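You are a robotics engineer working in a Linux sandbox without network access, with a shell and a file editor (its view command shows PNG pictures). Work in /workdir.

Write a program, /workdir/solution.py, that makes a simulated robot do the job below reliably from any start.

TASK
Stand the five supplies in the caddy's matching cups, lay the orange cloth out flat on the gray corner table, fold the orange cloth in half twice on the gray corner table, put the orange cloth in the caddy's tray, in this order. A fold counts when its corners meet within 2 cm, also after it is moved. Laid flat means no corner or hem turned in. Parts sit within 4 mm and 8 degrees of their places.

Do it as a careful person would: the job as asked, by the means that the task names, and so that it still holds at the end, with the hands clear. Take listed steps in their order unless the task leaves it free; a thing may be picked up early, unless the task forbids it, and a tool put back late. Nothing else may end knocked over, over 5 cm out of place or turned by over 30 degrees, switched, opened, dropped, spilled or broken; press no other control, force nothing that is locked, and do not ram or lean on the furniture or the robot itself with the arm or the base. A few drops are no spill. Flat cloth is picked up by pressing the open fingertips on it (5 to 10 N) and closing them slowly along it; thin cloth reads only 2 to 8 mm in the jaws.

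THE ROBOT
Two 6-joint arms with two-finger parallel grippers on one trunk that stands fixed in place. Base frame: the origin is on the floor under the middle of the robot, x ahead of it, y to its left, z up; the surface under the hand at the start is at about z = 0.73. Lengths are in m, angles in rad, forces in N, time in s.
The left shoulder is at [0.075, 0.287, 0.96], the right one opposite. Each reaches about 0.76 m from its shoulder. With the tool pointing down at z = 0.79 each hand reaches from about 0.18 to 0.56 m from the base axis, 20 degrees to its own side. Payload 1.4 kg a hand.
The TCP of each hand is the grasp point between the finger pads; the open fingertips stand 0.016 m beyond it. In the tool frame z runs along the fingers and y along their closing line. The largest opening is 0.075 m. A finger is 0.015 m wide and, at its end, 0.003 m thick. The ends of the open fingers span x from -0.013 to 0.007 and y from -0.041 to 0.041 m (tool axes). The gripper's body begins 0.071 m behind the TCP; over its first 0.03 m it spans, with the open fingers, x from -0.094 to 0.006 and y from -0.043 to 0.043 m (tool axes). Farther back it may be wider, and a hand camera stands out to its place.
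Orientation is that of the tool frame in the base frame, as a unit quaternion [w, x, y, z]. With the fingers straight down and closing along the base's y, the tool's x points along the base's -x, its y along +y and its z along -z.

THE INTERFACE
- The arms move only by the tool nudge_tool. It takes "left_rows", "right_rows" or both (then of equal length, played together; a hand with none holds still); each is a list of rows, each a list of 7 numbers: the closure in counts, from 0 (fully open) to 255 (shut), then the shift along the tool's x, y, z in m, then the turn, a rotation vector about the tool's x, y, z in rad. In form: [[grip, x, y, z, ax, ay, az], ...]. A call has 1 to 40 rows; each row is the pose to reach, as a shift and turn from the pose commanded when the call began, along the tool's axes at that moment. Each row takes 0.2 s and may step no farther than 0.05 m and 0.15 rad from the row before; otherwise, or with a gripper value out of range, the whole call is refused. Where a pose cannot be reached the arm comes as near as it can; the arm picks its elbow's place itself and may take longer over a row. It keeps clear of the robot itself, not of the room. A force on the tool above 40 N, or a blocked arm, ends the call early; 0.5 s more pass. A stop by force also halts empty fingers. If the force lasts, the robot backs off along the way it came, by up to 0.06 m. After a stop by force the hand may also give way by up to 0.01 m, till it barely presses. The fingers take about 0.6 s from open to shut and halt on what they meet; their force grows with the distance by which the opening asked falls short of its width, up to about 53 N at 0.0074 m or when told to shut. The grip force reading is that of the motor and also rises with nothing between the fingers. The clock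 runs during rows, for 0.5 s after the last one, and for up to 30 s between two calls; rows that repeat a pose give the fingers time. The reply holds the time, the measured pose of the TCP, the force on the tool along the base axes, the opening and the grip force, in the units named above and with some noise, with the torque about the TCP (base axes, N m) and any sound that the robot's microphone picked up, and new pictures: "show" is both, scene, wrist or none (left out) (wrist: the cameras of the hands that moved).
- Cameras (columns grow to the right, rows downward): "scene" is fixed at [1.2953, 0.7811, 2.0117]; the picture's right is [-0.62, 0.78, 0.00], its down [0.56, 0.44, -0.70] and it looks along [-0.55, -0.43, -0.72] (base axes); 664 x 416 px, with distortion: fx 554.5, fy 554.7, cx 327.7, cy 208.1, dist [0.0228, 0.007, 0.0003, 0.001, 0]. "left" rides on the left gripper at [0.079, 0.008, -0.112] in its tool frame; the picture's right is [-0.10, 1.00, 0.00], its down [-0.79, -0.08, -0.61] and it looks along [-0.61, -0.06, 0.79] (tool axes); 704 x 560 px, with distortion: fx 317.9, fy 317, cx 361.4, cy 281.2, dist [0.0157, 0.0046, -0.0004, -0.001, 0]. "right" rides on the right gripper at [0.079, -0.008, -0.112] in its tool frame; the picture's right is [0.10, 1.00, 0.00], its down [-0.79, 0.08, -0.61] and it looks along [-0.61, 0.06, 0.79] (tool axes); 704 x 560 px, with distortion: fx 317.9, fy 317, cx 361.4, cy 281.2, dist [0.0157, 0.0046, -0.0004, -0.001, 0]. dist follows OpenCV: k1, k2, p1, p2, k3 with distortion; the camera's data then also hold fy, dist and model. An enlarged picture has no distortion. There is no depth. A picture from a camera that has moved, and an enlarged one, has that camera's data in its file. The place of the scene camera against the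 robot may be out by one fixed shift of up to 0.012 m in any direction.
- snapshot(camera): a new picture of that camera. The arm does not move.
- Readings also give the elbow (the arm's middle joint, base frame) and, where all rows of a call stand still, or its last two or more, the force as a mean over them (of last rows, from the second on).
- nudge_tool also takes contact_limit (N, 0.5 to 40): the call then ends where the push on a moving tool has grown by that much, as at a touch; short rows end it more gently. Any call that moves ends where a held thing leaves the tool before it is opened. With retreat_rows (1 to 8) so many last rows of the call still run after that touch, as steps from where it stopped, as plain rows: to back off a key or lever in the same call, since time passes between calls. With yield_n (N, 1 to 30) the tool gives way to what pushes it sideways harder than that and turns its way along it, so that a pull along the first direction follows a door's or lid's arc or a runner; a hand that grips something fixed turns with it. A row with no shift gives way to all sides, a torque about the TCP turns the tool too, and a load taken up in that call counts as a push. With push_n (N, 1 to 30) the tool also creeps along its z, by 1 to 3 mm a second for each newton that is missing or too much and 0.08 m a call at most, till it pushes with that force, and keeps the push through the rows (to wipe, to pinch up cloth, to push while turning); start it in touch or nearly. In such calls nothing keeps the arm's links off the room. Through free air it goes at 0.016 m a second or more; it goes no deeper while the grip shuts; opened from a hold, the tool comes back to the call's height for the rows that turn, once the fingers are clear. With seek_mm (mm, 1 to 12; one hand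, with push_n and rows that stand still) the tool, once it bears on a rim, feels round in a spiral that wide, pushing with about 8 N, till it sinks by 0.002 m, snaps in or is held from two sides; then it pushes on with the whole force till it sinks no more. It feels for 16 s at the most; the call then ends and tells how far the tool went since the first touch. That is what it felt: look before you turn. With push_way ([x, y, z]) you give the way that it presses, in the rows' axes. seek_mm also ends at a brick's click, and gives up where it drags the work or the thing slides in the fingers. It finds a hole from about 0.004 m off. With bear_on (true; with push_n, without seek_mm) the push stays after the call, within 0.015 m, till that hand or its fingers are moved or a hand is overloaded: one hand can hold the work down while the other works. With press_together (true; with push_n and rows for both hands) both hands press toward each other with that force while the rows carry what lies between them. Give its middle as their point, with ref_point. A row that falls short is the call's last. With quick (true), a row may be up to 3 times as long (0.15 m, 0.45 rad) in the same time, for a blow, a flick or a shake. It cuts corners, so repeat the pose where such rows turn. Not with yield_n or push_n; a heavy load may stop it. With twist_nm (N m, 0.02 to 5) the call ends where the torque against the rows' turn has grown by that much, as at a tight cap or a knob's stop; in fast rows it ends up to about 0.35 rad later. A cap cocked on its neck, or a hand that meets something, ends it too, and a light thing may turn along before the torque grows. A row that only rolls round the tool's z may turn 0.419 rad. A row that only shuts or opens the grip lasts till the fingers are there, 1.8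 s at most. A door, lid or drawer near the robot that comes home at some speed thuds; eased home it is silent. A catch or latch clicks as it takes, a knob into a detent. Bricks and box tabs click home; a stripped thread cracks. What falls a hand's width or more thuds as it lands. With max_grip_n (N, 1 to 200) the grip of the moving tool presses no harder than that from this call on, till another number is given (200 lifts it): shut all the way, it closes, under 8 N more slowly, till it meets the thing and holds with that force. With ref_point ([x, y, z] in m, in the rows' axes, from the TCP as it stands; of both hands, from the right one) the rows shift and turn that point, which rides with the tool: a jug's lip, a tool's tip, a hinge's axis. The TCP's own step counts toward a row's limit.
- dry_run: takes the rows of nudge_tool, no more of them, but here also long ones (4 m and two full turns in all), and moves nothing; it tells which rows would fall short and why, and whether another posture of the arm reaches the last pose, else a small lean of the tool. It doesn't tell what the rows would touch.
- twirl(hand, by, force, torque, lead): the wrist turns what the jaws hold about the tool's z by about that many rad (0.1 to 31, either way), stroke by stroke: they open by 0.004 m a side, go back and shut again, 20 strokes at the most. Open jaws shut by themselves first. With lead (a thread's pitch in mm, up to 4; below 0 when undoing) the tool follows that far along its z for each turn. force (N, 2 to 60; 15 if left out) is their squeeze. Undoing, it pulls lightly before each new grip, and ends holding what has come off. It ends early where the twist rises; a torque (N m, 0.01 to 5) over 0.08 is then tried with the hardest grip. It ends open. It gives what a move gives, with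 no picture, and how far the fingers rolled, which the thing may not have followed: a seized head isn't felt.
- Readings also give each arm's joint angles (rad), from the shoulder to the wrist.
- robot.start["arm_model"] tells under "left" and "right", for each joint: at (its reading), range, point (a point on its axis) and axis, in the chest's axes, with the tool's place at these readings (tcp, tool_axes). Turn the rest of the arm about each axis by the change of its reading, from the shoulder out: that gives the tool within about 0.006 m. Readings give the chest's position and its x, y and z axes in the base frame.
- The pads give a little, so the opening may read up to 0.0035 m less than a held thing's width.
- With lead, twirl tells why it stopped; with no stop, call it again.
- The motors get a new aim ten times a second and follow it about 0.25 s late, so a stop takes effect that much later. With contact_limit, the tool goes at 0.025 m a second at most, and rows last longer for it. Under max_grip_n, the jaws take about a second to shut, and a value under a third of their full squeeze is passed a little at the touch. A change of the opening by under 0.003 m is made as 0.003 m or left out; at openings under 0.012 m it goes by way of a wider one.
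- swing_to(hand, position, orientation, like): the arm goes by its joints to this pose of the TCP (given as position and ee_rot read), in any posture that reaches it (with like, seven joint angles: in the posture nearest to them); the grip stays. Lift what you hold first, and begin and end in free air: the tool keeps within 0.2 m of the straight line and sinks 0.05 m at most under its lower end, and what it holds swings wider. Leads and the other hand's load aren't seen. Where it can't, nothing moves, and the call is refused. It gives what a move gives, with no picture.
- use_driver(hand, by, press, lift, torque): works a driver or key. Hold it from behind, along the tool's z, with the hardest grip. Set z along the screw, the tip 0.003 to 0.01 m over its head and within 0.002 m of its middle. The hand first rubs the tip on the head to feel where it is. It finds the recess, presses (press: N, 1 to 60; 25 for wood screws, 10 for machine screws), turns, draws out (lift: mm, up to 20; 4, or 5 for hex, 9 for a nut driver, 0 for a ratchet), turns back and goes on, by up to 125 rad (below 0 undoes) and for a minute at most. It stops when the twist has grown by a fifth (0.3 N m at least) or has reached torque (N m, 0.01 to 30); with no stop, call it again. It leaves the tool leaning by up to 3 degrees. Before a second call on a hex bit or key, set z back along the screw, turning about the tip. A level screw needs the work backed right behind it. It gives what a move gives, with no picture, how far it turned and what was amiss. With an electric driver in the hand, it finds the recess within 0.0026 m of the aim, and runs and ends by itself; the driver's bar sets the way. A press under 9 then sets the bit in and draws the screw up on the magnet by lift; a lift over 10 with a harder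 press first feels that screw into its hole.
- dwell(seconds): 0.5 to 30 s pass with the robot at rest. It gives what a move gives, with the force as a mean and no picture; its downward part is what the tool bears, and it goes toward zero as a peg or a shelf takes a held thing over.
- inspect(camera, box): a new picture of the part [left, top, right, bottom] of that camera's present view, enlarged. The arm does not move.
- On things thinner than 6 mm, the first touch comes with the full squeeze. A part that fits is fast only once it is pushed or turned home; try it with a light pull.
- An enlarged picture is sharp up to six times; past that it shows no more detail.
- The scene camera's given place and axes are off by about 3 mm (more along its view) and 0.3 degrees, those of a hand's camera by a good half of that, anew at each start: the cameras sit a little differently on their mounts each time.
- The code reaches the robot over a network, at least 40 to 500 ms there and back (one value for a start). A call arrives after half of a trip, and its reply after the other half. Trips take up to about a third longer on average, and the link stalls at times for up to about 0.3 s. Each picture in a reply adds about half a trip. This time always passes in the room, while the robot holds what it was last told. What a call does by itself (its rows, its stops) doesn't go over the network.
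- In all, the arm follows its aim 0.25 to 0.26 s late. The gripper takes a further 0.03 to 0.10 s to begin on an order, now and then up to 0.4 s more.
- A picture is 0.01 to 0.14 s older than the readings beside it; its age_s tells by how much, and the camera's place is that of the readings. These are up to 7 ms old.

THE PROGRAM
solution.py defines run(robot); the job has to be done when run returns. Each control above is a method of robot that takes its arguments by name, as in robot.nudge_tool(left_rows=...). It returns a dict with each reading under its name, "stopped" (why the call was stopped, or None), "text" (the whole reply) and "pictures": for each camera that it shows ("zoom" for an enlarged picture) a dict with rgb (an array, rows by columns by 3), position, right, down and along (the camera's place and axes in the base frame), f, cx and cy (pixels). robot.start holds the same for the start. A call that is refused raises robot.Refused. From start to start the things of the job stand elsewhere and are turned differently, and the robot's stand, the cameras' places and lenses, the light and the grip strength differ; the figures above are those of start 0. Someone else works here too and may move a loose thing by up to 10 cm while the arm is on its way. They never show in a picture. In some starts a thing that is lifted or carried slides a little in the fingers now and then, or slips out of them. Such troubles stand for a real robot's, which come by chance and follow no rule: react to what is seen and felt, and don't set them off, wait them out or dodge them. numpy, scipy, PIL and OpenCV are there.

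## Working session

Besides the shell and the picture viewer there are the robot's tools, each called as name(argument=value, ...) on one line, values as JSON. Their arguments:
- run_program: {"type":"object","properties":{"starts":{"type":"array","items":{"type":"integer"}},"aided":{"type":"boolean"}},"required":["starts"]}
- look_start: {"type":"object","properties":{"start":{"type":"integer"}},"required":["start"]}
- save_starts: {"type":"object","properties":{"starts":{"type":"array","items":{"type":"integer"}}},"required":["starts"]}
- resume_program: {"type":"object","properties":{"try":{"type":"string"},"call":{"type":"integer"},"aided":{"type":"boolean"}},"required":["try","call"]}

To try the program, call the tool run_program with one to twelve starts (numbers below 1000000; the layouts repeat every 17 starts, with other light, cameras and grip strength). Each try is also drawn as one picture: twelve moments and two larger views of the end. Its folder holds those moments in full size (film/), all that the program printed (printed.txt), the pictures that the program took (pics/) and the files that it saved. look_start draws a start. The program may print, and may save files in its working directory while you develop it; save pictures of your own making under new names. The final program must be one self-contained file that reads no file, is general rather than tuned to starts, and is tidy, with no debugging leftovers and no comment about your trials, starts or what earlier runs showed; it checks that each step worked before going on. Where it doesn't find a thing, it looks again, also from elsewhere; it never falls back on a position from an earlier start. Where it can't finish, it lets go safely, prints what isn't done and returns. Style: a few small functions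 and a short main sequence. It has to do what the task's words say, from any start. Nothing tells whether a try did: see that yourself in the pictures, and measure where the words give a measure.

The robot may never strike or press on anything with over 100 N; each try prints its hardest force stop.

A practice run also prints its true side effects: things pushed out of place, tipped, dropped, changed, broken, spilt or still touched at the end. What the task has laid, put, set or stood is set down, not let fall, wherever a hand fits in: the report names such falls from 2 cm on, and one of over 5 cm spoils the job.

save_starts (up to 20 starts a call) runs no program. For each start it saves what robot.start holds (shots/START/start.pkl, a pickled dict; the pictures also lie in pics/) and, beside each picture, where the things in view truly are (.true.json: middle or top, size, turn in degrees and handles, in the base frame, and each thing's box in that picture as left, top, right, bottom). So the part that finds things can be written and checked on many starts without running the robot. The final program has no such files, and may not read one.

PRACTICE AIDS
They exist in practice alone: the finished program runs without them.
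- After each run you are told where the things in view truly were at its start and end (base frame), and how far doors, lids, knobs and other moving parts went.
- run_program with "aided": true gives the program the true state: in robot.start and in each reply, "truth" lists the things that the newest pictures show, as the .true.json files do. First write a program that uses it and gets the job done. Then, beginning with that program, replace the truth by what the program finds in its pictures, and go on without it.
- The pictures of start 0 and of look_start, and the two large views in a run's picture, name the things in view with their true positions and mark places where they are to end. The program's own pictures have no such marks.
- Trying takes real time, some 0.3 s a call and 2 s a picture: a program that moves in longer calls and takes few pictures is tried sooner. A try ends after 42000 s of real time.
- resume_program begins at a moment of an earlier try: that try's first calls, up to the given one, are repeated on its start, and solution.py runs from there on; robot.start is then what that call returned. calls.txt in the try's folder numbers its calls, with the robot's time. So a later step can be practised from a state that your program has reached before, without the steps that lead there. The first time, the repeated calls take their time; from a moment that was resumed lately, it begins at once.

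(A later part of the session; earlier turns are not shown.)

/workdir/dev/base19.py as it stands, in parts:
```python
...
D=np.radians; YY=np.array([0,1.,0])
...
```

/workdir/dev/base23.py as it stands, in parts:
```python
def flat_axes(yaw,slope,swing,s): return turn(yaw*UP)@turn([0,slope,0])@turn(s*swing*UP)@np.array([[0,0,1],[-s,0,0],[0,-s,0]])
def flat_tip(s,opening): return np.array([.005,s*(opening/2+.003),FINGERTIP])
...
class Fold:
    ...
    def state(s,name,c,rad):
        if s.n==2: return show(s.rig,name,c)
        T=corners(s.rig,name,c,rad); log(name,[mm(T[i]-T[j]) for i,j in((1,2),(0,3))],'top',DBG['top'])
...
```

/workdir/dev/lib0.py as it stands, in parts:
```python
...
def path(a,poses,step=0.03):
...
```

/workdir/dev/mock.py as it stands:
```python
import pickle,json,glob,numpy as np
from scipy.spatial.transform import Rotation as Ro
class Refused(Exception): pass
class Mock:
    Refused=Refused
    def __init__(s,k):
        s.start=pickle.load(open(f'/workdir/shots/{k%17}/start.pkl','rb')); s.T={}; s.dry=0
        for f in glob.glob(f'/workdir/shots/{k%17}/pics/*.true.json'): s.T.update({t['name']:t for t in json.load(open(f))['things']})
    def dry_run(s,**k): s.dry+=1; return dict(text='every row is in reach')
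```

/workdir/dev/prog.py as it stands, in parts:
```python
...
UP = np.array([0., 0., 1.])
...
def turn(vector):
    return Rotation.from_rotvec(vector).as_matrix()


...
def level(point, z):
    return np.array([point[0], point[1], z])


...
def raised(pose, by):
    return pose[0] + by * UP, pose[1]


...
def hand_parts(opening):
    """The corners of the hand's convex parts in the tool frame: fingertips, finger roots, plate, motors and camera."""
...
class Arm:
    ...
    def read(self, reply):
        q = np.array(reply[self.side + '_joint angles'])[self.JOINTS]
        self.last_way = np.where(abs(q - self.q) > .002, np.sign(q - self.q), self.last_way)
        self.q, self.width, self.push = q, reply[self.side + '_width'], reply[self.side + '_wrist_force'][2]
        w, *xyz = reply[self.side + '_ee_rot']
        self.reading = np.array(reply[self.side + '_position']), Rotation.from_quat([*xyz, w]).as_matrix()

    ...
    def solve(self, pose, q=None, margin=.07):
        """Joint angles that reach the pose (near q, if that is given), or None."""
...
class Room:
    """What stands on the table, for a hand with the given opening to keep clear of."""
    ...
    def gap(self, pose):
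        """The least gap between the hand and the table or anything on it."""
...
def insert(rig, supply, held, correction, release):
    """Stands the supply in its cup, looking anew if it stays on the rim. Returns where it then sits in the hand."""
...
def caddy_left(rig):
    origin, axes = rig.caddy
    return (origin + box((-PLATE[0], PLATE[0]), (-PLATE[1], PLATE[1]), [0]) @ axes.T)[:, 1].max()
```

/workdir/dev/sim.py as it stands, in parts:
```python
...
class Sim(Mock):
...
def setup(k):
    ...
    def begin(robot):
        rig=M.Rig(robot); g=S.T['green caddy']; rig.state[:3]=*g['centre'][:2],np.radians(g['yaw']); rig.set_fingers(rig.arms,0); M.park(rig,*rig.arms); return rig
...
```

View /workdir/dev/s1.png

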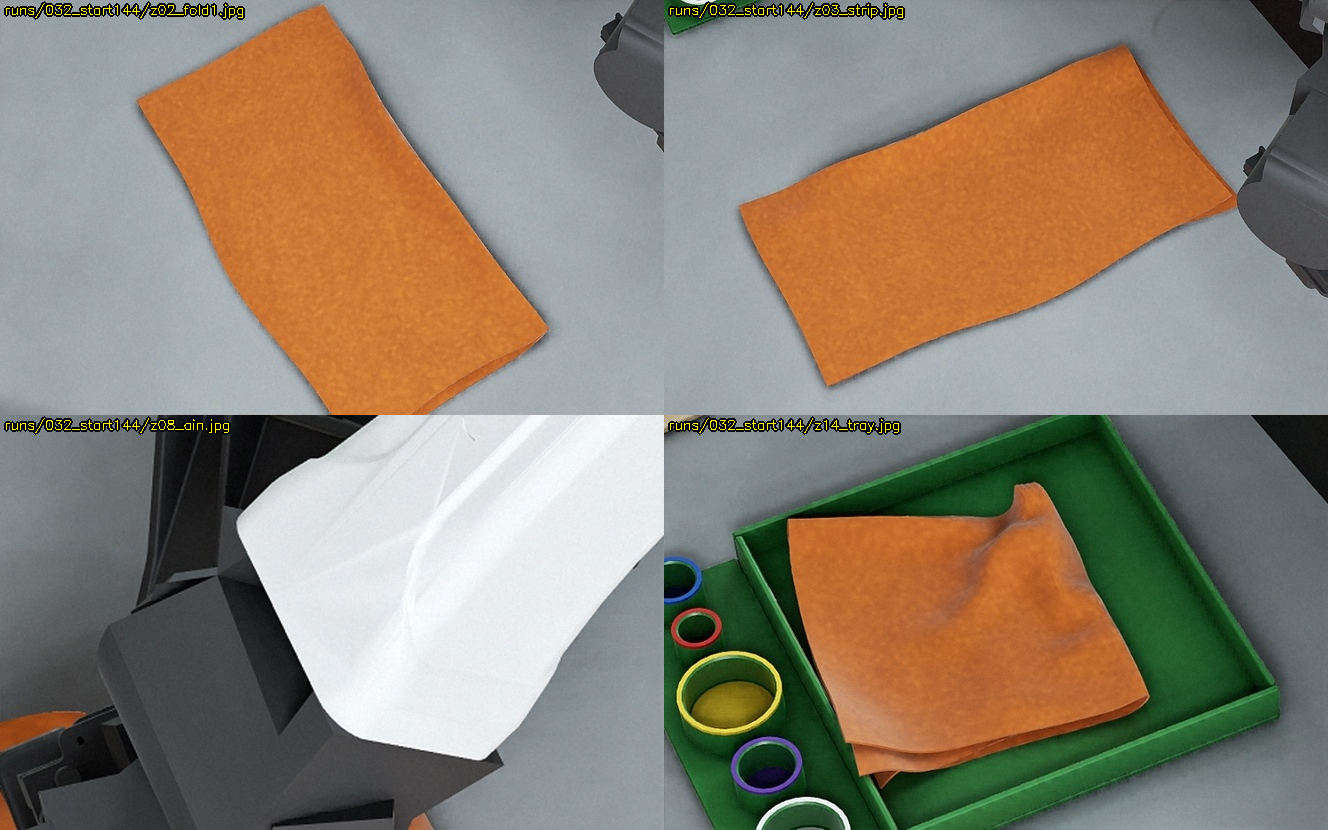

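```bash
cd /workdir; cat > dev/x14.py <<'E'
import sys; sys.path.insert(0,'/workdir/dev')
from sim import *
from scipy.optimize import linprog
from scipy.spatial import ConvexHull
M,S=setup(8); rig=M.begin(S); R,L=rig.right,rig.left; D=np.radians; turn=M.turn; UP=M.UP
for s in rig.supplies: s.done=True
room=M.Room(rig,.02); print(M.caddy_left(rig), R.limits.round(2).tolist())
def pose(p,h,ax,w=.003): return M.level(p,M.TABLE+h)-ax@M.flat_tip(-1,w),ax
def ok(arm,P):
    x,_,z=(P[0]+np.array([M.CAMERA,[0,0,-.15]])@P[1].T).T; q=arm.solve(P,margin=.03)
    if q is None: q=arm.solve(P,np.array([-.5*np.sign(arm.shoulder[1]),.5,1.2,1.,1.5,1.5]),.03)
    if q is None: return '   -   '
    return ('%5.2f'%q[5])+('c' if not((x>.2)|(z>.88)).all() else ' ')+('g' if room.gap(M.raised(P,.003))<0 else ' ')
for y in .09,.15,.22:
  for sl in 37,50:
    print('right y',y,'slope',sl)
    for x,h in (.41,0),(.28,.105),(.36,.1),(.44,.02):
        d=np.array([0,np.cos(D(sl)),-np.sin(D(sl))]); print('  ',x,h,*[ok(R,pose([x,y],h,turn(D(r)*d)@M.flat_axes(D(90),D(sl),D(30),-1))) for r in range(0,181,20)])
for y in .18,.24,.31:
  for sw in 35,50:
    print('left y',y,'swing',sw)
    for x,h in (.36,0),(.41,0),(.28,.105),(.36,.1),(.44,.01),(.48,.01):
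        print('  ',x,h,*[ok(L,pose([x,y],h,M.flat_axes(0,D(r),D(sw),-1))) for r in (30,35,40,50,60,75,90,100,110,120,130)])
E
python dev/x14.py
```

```text
-0.07447481465446154 [[-2.58, 3.02], [-1.54, 2.06], [0.38, 3.05], [-1.54, 1.54], [0.03, 3.11], [-2.06, 2.06]]
right y 0.09 slope 37
   0.41 0  1.07 g  1.35    1.63    1.90      -       -       -       -       -       -   
   0.28 0.105  1.22    1.53    1.84      -       -       -       -       -       -       -   
   0.36 0.1  1.12    1.41    1.70    1.97      -       -       -       -       -       -   
   0.44 0.02  1.05    1.32    1.60    1.86      -       -       -       -       -       -   
right y 0.09 slope 50
   0.41 0  0.97    1.28    1.59    1.89      -       -       -       -       -       -   
   0.28 0.105  1.15    1.49    1.81      -       -       -       -       -       -       -   
   0.36 0.1  1.03    1.35    1.66    1.96      -       -       -       -       -       -   
   0.44 0.02  0.94    1.24    1.55    1.85      -       -       -       -       -       -   
right y 0.15 slope 37
   0.41 0  1.13 g  1.42    1.71    1.99      -       -       -       -       -       -   
   0.28 0.105  1.27    1.60    1.91      -       -       -       -       -       -       -   
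   0.36 0.1  1.18    1.48    1.78      -       -       -       -       -       -       -   
   0.44 0.02  1.11    1.39    1.68    1.95      -       -       -       -       -       -   
right y 0.15 slope 50
   0.41 0  1.03    1.35    1.67    1.97      -       -       -       -       -       -   
   0.28 0.105  1.21    1.55    1.88      -       -       -       -       -       -       -   
   0.36 0.1  1.09    1.42    1.74      -       -       -       -       -       -       -   
   0.44 0.02  1.00    1.32    1.63    1.93      -       -       -       -       -       -   
right y 0.22 slope 37
   0.41 0  1.19 g  1.49    1.79      -       -       -       -       -       -       -   
   0.28 0.105  1.32    1.65    1.97      -       -       -       -       -       -       -   
   0.36 0.1  1.23    1.54    1.85      -       -       -       -       -       -       -   
   0.44 0.02  1.16    1.46    1.75      -       -       -       -       -       -       -   
right y 0.22 slope 50
   0.41 0  1.10    1.42    1.74      -       -       -       -       -       -       -   
   0.28 0.105  1.26    1.61    1.95      -       -       -       -       -       -       -   
   0.36 0.1  1.15    1.49    1.81      -       -       -       -       -       -       -   
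   0.44 0.02  1.07    1.39    1.70      -       -       -       -       -       -       -   
left y 0.18 swing 35
   0.36 0    -       -       -    -1.33   -1.33   -1.33   -1.35   -1.37   -1.39   -1.41   -1.44 g
   0.41 0    -       -    -1.40 g -1.38   -1.37   -1.37   -1.38   -1.40   -1.41   -1.43      -   
   0.28 0.105    -       -       -       -    -1.21   -1.24   -1.28   -1.31   -1.34   -1.37   -1.41  
   0.36 0.1    -       -    -1.35   -1.33   -1.33   -1.33   -1.35   -1.37   -1.39   -1.41      -   
   0.44 0.01    -    -1.43   -1.41   -1.40   -1.39   -1.39   -1.40   -1.41   -1.42   -1.44      -   
   0.48 0.01 -1.46   -1.45   -1.43   -1.42   -1.41   -1.40   -1.41   -1.42   -1.44      -       -   
left y 0.18 swing 50
   0.36 0    -       -       -    -1.50 g -1.50 g -1.50 g -1.51   -1.52 g -1.52 g -1.53 g -1.53 g
   0.41 0    -       -    -1.52 g -1.52 g -1.51 g -1.51 g -1.52   -1.52 g -1.53 g -1.53 g    -   
   0.28 0.105    -       -       -       -    -1.47   -1.48   -1.49   -1.50   -1.51   -1.52   -1.53  
   0.36 0.1    -    -1.51   -1.51   -1.50   -1.50   -1.50   -1.51   -1.52   -1.52   -1.53   -1.53  
   0.44 0.01    -    -1.53 g -1.53 g -1.52   -1.52   -1.52   -1.52   -1.53   -1.53   -1.54      -   
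   0.48 0.01 -1.54 g -1.54 g -1.53 g -1.53   -1.53   -1.52   -1.53   -1.53   -1.53      -       -   
left y 0.24 swing 35
   0.36 0    -       -       -    -1.59   -1.59   -1.59   -1.59   -1.59   -1.58   -1.58   -1.58 g
   0.41 0    -       -    -1.59 g -1.59   -1.59   -1.59   -1.59   -1.58   -1.58   -1.58      -   
   0.28 0.105    -       -       -       -    -1.61   -1.60   -1.59   -1.59   -1.59   -1.59   -1.58  
   0.36 0.1    -       -    -1.59   -1.59   -1.59   -1.59   -1.59   -1.59   -1.58   -1.58      -   
   0.44 0.01    -    -1.58   -1.58   -1.59   -1.59   -1.59   -1.59   -1.58   -1.58      -       -   
   0.48 0.01 -1.58   -1.58   -1.58   -1.58   -1.58   -1.58   -1.58   -1.58   -1.58      -       -   
left y 0.24 swing 50
   0.36 0    -    -1.89 g -1.90 g -1.90 g -1.89 g -1.85 g -1.81   -1.78 g -1.76 g -1.73 g -1.70 g
   0.41 0 -1.79 g -1.81 g -1.82 g -1.83 g -1.83 g -1.81 g -1.78   -1.76 g -1.73 g -1.71 g    -   
   0.28 0.105    -       -       -       -       -    -1.97   -1.89   -1.85   -1.80   -1.77   -1.73  
   0.36 0.1 -1.88   -1.89   -1.90   -1.90   -1.89   -1.85   -1.81   -1.78   -1.76   -1.73      -   
   0.44 0.01 -1.76 g -1.77 g -1.79 g -1.80   -1.80   -1.79   -1.76   -1.74   -1.72      -       -   
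   0.48 0.01 -1.73 g -1.74 g -1.75 g -1.77   -1.77   -1.76   -1.75   -1.73   -1.71      -       -   
left y 0.31 swing 35
   0.36 0    -    -2.00 g -2.00 g -1.99   -1.97   -1.91   -1.86   -1.83   -1.79   -1.76      -   
   0.41 0 -1.86 g -1.88 g -1.89 g -1.90   -1.89   -1.86   -1.82   -1.79   -1.77   -1.74      -   
   0.28 0.105    -       -       -       -       -       -    -1.96   -1.90   -1.85   -1.80      -   
   0.36 0.1 -1.99   -2.00   -2.00   -1.99   -1.97   -1.91   -1.86   -1.83   -1.79      -       -   
   0.44 0.01 -1.81   -1.83   -1.85   -1.86   -1.86   -1.83   -1.80   -1.78   -1.75      -       -   
   0.48 0.01 -1.77   -1.79   -1.80   -1.82   -1.82   -1.81   -1.78   -1.76      -       -       -   
left y 0.31 swing 50
   0.36 0    -       -       -       -       -       -       -       -    -1.97 g -1.91 g    -   
   0.41 0    -       -       -       -       -       -       -    -1.99 g -1.93 g    -       -   
   0.28 0.105    -       -       -       -       -       -       -       -       -    -1.98      -   
   0.36 0.1    -       -       -       -       -       -       -       -    -1.97      -       -   
   0.44 0.01    -       -       -       -       -       -    -2.02   -1.96   -1.91      -       -   
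   0.48 0.01    -       -       -       -       -       -    -1.98   -1.93      -       -       -   
```

```bash
cd /workdir; cat > dev/x15.py <<'E'
import sys; sys.path.insert(0,'/workdir/dev')
from sim import *
M,S=setup(8); rig=M.begin(S); R,L=rig.right,rig.left; D=np.radians; turn=M.turn; UP=M.UP
rig.state[:3]=.3,-.7,0; room=M.Room(rig,.05)
def pose(p,h,ax,s,w=.003): return M.level(p,M.TABLE+h)-ax@M.flat_tip(s,w),ax
def ok(arm,P):
    x,_,z=(P[0]+np.array([M.CAMERA,[0,0,-.15]])@P[1].T).T; q=arm.solve(P,margin=.03)
    for r in 1.5,-1.5:
        if q is None: q=arm.solve(P,np.array([-.5*np.sign(arm.shoulder[1]),.5,1.2,1.,1.5,r]),.03)
    if q is None: return '   -   '
    return ('%5.2f'%q[5])+('c' if not((x>.2)|(z>.88)).all() else ' ')+('g' if room.gap(M.raised(P,.003))<0 else ' ')
for s,H in (1,(50,60,70,80,90,100)),(-1,(70,80,90,100,110,120,130,140)):
  for sl in 33,42:
    print('right s',s,'slope',sl,H)
    for y in .1,.17,.24,.31:
      for x in .30,.36,.42,.48:
        print('  ',x,y,*[ok(R,pose([x,y],0,M.flat_axes(D(h),D(sl),0,s),s,.05)) for h in H])
E
python dev/x15.py
```

```text
right s 1 slope 33 (50, 60, 70, 80, 90, 100)
   0.3 0.1 -1.37   -1.50   -1.64   -1.78   -1.95      -   
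   0.36 0.1 -1.46   -1.59   -1.72   -1.87      -       -   
   0.42 0.1 -1.53   -1.66   -1.80   -1.95      -       -   
   0.48 0.1 -1.59   -1.72   -1.86   -2.02      -       -   
   0.3 0.17 -1.33   -1.46   -1.59   -1.73   -1.87      -   
   0.36 0.17 -1.41   -1.54   -1.67   -1.80   -1.96      -   
   0.42 0.17 -1.48   -1.60   -1.73   -1.88      -       -   
   0.48 0.17 -1.54   -1.66   -1.79   -1.94      -       -   
   0.3 0.24 -1.31   -1.44   -1.56   -1.69   -1.82   -1.98  
   0.36 0.24 -1.38   -1.50   -1.63   -1.75   -1.90      -   
   0.42 0.24 -1.44   -1.56   -1.69   -1.82   -1.97      -   
   0.48 0.24 -1.50   -1.62   -1.74   -1.88      -       -   
   0.3 0.31 -1.29   -1.42   -1.54   -1.66   -1.79   -1.93  
   0.36 0.31 -1.35   -1.48   -1.60   -1.72   -1.85   -2.01  
   0.42 0.31 -1.41   -1.53   -1.65   -1.77   -1.91      -   
   0.48 0.31    -       -       -       -       -       -   
right s 1 slope 42 (50, 60, 70, 80, 90, 100)
   0.3 0.1 -1.34   -1.49   -1.65   -1.81   -1.99      -   
   0.36 0.1 -1.44   -1.59   -1.75   -1.92      -       -   
   0.42 0.1 -1.52   -1.67   -1.83   -2.01      -       -   
   0.48 0.1 -1.59   -1.74   -1.90      -       -       -   
   0.3 0.17 -1.30   -1.45   -1.60   -1.75   -1.92      -   
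   0.36 0.17 -1.39   -1.53   -1.68   -1.84   -2.01      -   
   0.42 0.17 -1.46   -1.61   -1.76   -1.92      -       -   
   0.48 0.17 -1.53   -1.68   -1.83   -2.00      -       -   
   0.3 0.24 -1.27   -1.41   -1.56   -1.71   -1.86      -   
   0.36 0.24 -1.35   -1.49   -1.64   -1.79   -1.95      -   
   0.42 0.24 -1.42   -1.56   -1.71   -1.86   -2.03      -   
   0.48 0.24 -1.48   -1.62   -1.77   -1.93      -       -   
   0.3 0.31 -1.24   -1.39   -1.53   -1.67   -1.82   -1.99  
   0.36 0.31 -1.32   -1.46   -1.60   -1.74   -1.90      -   
   0.42 0.31    -       -    -1.66   -1.81   -1.97      -   
   0.48 0.31    -       -       -       -       -       -   
right s -1 slope 33 (70, 80, 90, 100, 110, 120, 130, 140)
   0.3 0.1  1.34c   1.20    1.03    0.84    0.61    0.34    0.06   -0.23  
   0.36 0.1  1.27    1.12    0.94    0.74    0.49    0.21      -       -   
   0.42 0.1  1.21    1.05    0.87    0.65    0.38      -       -       -   
   0.48 0.1  1.16    0.99    0.80    0.56      -       -       -       -   
   0.3 0.17  1.41c   1.28    1.13    0.96    0.75    0.51    0.23      -   
   0.36 0.17  1.35    1.21    1.05    0.87    0.65      -       -       -   
   0.42 0.17  1.29    1.15    0.98    0.78      -       -       -       -   
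   0.48 0.17  1.24    1.09    0.92      -       -       -       -       -   
   0.3 0.24  1.46c   1.34    1.20    1.04    0.86    0.63      -       -   
   0.36 0.24  1.40    1.27    1.13    0.96      -       -       -       -   
   0.42 0.24  1.35    1.22    1.07      -       -       -       -       -   
   0.48 0.24  1.30      -       -       -       -       -       -       -   
   0.3 0.31  1.50c   1.38    1.25    1.10      -       -       -       -   
   0.36 0.31  1.45    1.32    1.19      -       -       -       -       -   
   0.42 0.31  1.40      -       -       -       -       -       -       -   
   0.48 0.31    -       -       -       -       -       -       -       -   
right s -1 slope 42 (70, 80, 90, 100, 110, 120, 130, 140)
   0.3 0.1  1.31    1.15    0.97    0.78    0.57    0.35    0.11   -0.13  
   0.36 0.1  1.23    1.06    0.88    0.68    0.46    0.23      -       -   
   0.42 0.1  1.16    0.99    0.80    0.60    0.37      -       -       -   
   0.48 0.1  1.10    0.93    0.73      -       -       -       -       -   
   0.3 0.17  1.39    1.23    1.07    0.89    0.70    0.48    0.24      -   
   0.36 0.17  1.31    1.16    0.99    0.80    0.59      -       -       -   
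   0.42 0.17  1.24    1.09    0.91    0.72      -       -       -       -   
   0.48 0.17  1.19    1.02      -       -       -       -       -       -   
   0.3 0.24  1.44    1.30    1.14    0.97    0.79      -       -       -   
   0.36 0.24  1.38    1.23    1.07    0.89      -       -       -       -   
   0.42 0.24  1.31    1.16      -       -       -       -       -       -   
   0.48 0.24    -       -       -       -       -       -       -       -   
   0.3 0.31  1.49    1.35    1.20      -       -       -       -       -   
   0.36 0.31  1.43      -       -       -       -       -       -       -   
   0.42 0.31    -       -       -       -       -       -       -       -   
   0.48 0.31    -       -       -       -       -       -       -       -   
```

```bash
cd /workdir; cat > dev/x16.py <<'E'
import sys,itertools; sys.path.insert(0,'/workdir/dev')
from sim import *
from scipy.optimize import linprog
from scipy.spatial import ConvexHull
M,S=setup(8); rig=M.begin(S); R,L=rig.right,rig.left; D=np.radians; turn=M.turn; UP=M.UP
rig.state[:3]=.3,-.7,0; room=M.Room(rig,.05)
def depth(A,B):
    E=np.r_[ConvexHull(A).equations,ConvexHull(B).equations]; r=linprog([0,0,0,1],A_ub=np.c_[E[:,:3],-np.ones(len(E))],b_ub=-E[:,3],bounds=[(None,None)]*4); return 2*r.x[3]
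def pose(p,h,ax,s,w=.003): return M.level(p,M.TABLE+h)-ax@M.flat_tip(s,w),ax
def ok(arm,P):
    x,_,z=(P[0]+np.array([M.CAMERA,[0,0,-.15]])@P[1].T).T; q=arm.solve(P,margin=.03)
    for r in 1.5,-1.5:
        if q is None: q=arm.solve(P,np.array([-.5*np.sign(arm.shoulder[1]),.5,1.2,1.,1.5,r]),.03)
    if q is None: return '   -   '
    return ('%5.2f'%q[5])+('c' if not((x>.2)|(z>.88)).all() else ' ')+('g' if room.gap(M.raised(P,.003))<0 else ' ')
sh=lambda P,w:[P[0]+p@P[1].T for p in M.hand_parts(w)]
print('left roll; columns swing 0 15 30')
for yaw in -15,0:
  for sl in 36,44:
    print('yaw',yaw,'slope',sl)
    for y in .2,.26,.32,.38: print('  ',y,*[' | '+' '.join(ok(L,pose([x,y],0,M.flat_axes(D(yaw),D(sl),D(sw),-1),-1,.05)) for sw in(0,15,30)) for x in(.37,.40,.43)])
for hd in 75,90:
  for roll,h in (0,.045),(30,.045),(60,.045),(90,.045):
    ax=M.flat_axes(D(hd),D(33),0,1); ax=ax@turn(D(roll)*UP); A=sh(pose([.4,.2],h,ax,1),.003)
    print(hd,roll,h,'low',round(1e3*(min(a[:,2].min() for a in A[2:])-.73)),*[' | '+' '.join('%d(%d%d)'%min((round(1e3*depth(a,b)),i,j) for i,a in enumerate(A) for j,b in enumerate(sh(pose([.4,.2+off],.003,M.flat_axes(0,D(38),D(sw),-1),-1,.06),.06))) for sw in(0,15,30)) for off in(.025,.04,.055)])
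E
python dev/x16.py
```

```text
left roll; columns swing 0 15 30
yaw -15 slope 36
   0.2  | -1.38      -    -1.69    | -1.42   -1.55   -1.70    | -1.46   -1.57   -1.71  
   0.26  |    -    -1.72   -1.99    | -1.57   -1.73   -1.96    | -1.59   -1.73   -1.94  
   0.32  |    -    -1.99      -     | -1.75   -1.95      -     | -1.74   -1.92      -   
   0.38  | -1.98      -       -     | -1.94      -       -     | -1.91      -       -   
yaw -15 slope 44
   0.2  | -1.36   -1.51   -1.70    | -1.41   -1.54   -1.71    | -1.44   -1.57   -1.72  
   0.26  | -1.54   -1.73   -1.99    | -1.57   -1.74   -1.97    | -1.59   -1.74   -1.95  
   0.32  | -1.76   -1.99      -     | -1.76   -1.96      -     | -1.76   -1.94      -   
   0.38  | -1.99      -       -     | -1.96      -       -     | -1.94      -       -   
yaw 0 slope 36
   0.2  | -1.12   -1.27      -     | -1.17   -1.31   -1.42    | -1.22   -1.34   -1.44  
   0.26  | -1.29      -       -     | -1.33   -1.46   -1.60    | -1.36   -1.47   -1.60  
   0.32  |    -       -    -1.88    | -1.49   -1.63   -1.83    | -1.50   -1.62   -1.79  
   0.38  |    -    -1.87      -     | -1.66   -1.83      -     | -1.65   -1.79   -2.03  
yaw 0 slope 44
   0.2  | -1.09   -1.24   -1.39    | -1.15   -1.28   -1.41    | -1.19   -1.31   -1.42  
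   0.26  | -1.27   -1.43   -1.61    | -1.31   -1.45   -1.60    | -1.34   -1.46   -1.60  
   0.32  | -1.47   -1.65   -1.89    | -1.48   -1.64   -1.84    | -1.49   -1.63   -1.81  
   0.38  | -1.68   -1.88      -     | -1.66   -1.84      -     | -1.65   -1.81      -   
75 0 0.045 low 53  | -35(44) -23(24) -13(34)  | -28(45) -23(34) -2(34)  | -28(45) -14(34) 9(34)
75 30 0.045 low 56  | -35(44) -24(44) -23(34)  | -25(44) -23(24) -12(34)  | -24(45) -22(34) 0(34)
75 60 0.045 low 39  | -35(44) -24(44) -19(24)  | -25(44) -23(24) -14(22)  | -24(45) -22(24) -6(32)
75 90 0.045 low 36  | -35(44) -23(22) -6(22)  | -25(44) -18(22) 2(22)  | -16(22) -11(22) 9(22)
90 0 0.045 low 53  | -29(44) -21(34) 3(34)  | -23(34) -11(34) 14(34)  | -20(34) 0(34) 25(34)
90 30 0.045 low 56  | -29(44) -23(24) -12(34)  | -23(24) -22(34) -2(32)  | -23(34) -13(34) 7(32)
90 60 0.045 low 39  | -29(44) -20(24) -16(22)  | -23(24) -19(24) -9(22)  | -23(24) -16(24) 1(32)
90 90 0.045 low 36  | -23(44) -15(22) -5(22)  | -20(22) -10(22) 3(22)  | -20(22) -5(22) 10(22)
```

```bash
cd /workdir; cat > dev/x17.py <<'E'
exec(open('/workdir/dev/x16.py').read().split("print('left roll")[0])
for hd,roll,h,sl in (80,0,.035,33),(80,0,.05,33),(90,20,.04,33),(90,20,.045,20),(100,45,.04,33),(110,90,.05,33):
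  ax=M.flat_axes(D(hd),D(sl),0,1); ax=ax@turn(D(roll)*UP); A=sh(pose([.4,.2],h,ax,1),.003); print('right',hd,roll,h,sl,'low',round(1e3*(min(a[:,2].min() for a in A[2:])-.73)))
  for s,sw in (-1,30),(-1,42),(1,-20):
    print('   ',s,sw,*[' | '+' '.join('%3d(%d%d)'%min((round(1e3*depth(a,b)),i,j) for i,a in enumerate(A) for j,b in enumerate(sh(pose([.4+du,.2+off],.003,M.flat_axes(0,D(40),D(sw),s),s,.055),.055))) for off in(.01,.025,.04)) for du in(0,-.02,-.04)])
E
python dev/x17.py
```

```text
right 80 0 0.035 33 low 43
    -1 30  | -19(34)  -7(33)   2(33)  | -14(34)  -5(34)   6(34)  | -15(44)  -5(42)   6(42)
    -1 42  |  -2(33)   8(33)  21(01)  |   4(33)  12(10)  20(10)  |   2(10)  10(10)  18(10)
    1 -20  |  -6(46)   5(36)  14(36)  |  -7(46)   3(46)  15(46)  |   4(46)  10(46)  16(46)
right 80 0 0.05 33 low 58
    -1 30  | -20(34)  -8(34)   3(34)  | -18(34)  -7(34)   5(34)  | -14(42)  -5(34)   7(34)
    -1 42  |   1(34)  12(34)  21(10)  |  -1(10)   6(10)  18(10)  |  -4(10)   3(10)  16(10)
    1 -20  | -11(36)   1(36)  13(36)  |  -7(46)   3(36)  15(36)  |   1(46)   5(46)  14(46)
right 90 20 0.04 33 low 49
    -1 30  | -19(34)  -7(34)   4(34)  | -16(34)  -7(32)   3(32)  | -18(32) -10(32)   2(32)
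    -1 42  |   1(34)  13(34)  24(10)  |  -1(32)   9(10)  19(10)  |  -4(10)   4(10)  16(10)
    1 -20  | -10(36)   2(36)  14(36)  |   2(36)   7(36)  16(36)  |   4(11)  16(11)  26(36)
right 90 20 0.045 20 low 35
    -1 30  |  -7(34)   4(34)  15(34)  |  -4(32)   4(32)  14(32)  |  -7(32)   3(10)  16(10)
    -1 42  |  11(10)  16(10)  23(10)  |   1(10)   8(10)  20(10)  |  -4(10)   6(10)  20(10)
    1 -20  |   5(36)  16(36)  28(36)  |   9(11)  20(36)  31(36)  |   7(01)  20(01)  32(01)
right 100 45 0.04 33 low 43
    -1 30  | -21(32) -16(32)  -5(32)  | -16(22)  -9(32)   0(32)  | -12(22)  -2(22)   9(22)
    -1 42  | -10(32)   3(32)  16(32)  |  -2(32)   7(10)  16(10)  |  -3(00)   3(10)  15(10)
    1 -20  |   1(26)  10(26)  20(26)  |  10(11)  19(11)  28(26)  |   3(11)  15(11)  28(11)
right 110 90 0.05 33 low 41
    -1 30  |  -7(02)  -4(10)   5(22)  |  -5(00)  -3(00)   9(10)  |   3(00)   6(00)  14(00)
    -1 42  |  -6(02)   2(10)  14(10)  |  -4(00)   1(10)  13(10)  |   3(00)   8(00)  17(00)
    1 -20  |   8(13)  19(11)  31(11)  |   3(11)  15(11)  27(11)  |   7(01)  17(01)  27(01)
```

```bash
cd /workdir; cat > dev/x18.py <<'E'
import sys; sys.path.insert(0,'/workdir/dev')
from sim import *
D=np.radians
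for k in range(17):
    M,S=setup(k); rig=M.begin(S); R,L=rig.right,rig.left
    for s in rig.supplies: s.done=True
    room=M.Room(rig,.05); shut=M.Room(rig,.02)
    def pose(p,h,ax,s,w): return M.level(p,M.TABLE+h)-ax@M.flat_tip(s,w),ax
    def least(x,h,hd,sl,s,w,rm):
        for y in np.arange(.0,.4,.01):
            P=pose([x,y],h,M.flat_axes(D(hd),D(sl),0,s),s,w)
            if all(rm.gap((P[0]+[0,d,.003],P[1]))>.008 for d in(0,.03,.06)): return int(round(y*100))
    t=S.T['gray corner table']['top']; w=rig.supplies[0]
    print(k,'left %.2f'%M.caddy_left(rig),'table near %.2f left %.2f'%(t[0]-.29,t[1]+.71),'scoop',[[least(x,0,hd,sl,1,.05,room) for x in(.38,.41)] for hd,sl in((80,33),(80,40),(70,36))],'end',[[least(x,.02,hd,sl,-1,.01,shut) for x in(.36,.41)] for hd,sl in((90,35),(90,50),(75,40))])
E
python dev/x18.py
```

```text
0 left -0.02 table near 0.17 left 0.62 scoop [[None, None], [3, 6], [None, None]] end [[14, 17], [0, 9], [0, 14]]
1 left -0.07 table near 0.24 left 0.55 scoop [[None, None], [0, 0], [None, None]] end [[0, 14], [0, 7], [0, 1]]
2 left -0.10 table near 0.17 left 0.48 scoop [[None, None], [1, 1], [None, None]] end [[11, 11], [4, 4], [10, 9]]
3 left -0.10 table near 0.13 left 0.52 scoop [[None, None], [1, 6], [None, None]] end [[11, 11], [3, 3], [10, 9]]
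4 left 0.07 table near 0.20 left 0.59 scoop [[None, None], [9, 16], [None, None]] end [[5, 27], [4, 20], [5, 24]]
5 left -0.06 table near 0.17 left 0.55 scoop [[None, None], [5, 6], [None, None]] end [[16, 16], [8, 8], [3, 15]]
6 left 0.07 table near 0.20 left 0.59 scoop [[None, None], [13, 13], [None, None]] end [[9, 20], [8, 13], [9, 7]]
7 left 0.03 table near 0.17 left 0.55 scoop [[None, None], [14, 13], [None, None]] end [[23, 23], [16, 16], [23, 22]]
8 left -0.07 table near 0.13 left 0.52 scoop [[None, None], [2, 2], [None, None]] end [[12, 12], [4, 4], [6, 11]]
9 left 0.02 table near 0.17 left 0.55 scoop [[None, None], [13, 12], [None, None]] end [[23, 23], [15, 15], [22, 21]]
10 left -0.12 table near 0.17 left 0.55 scoop [[None, None], [0, 0], [None, None]] end [[8, 8], [0, 1], [0, 7]]
11 left -0.07 table near 0.13 left 0.52 scoop [[None, None], [3, 2], [None, None]] end [[13, 13], [5, 5], [12, 11]]
12 left -0.05 table near 0.24 left 0.55 scoop [[None, None], [0, 0], [None, None]] end [[0, 13], [0, 0], [0, 0]]
13 left -0.18 table near 0.17 left 0.48 scoop [[None, None], [0, 0], [None, None]] end [[4, 4], [0, 0], [0, 3]]
14 left -0.08 table near 0.13 left 0.52 scoop [[None, None], [0, 0], [None, None]] end [[8, 8], [1, 1], [0, 7]]
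15 left -0.07 table near 0.20 left 0.59 scoop [[None, None], [0, 0], [None, None]] end [[0, 14], [0, 7], [0, 0]]
16 left -0.02 table near 0.24 left 0.62 scoop [[None, None], [3, 3], [None, None]] end [[0, 0], [0, 0], [0, 0]]
```

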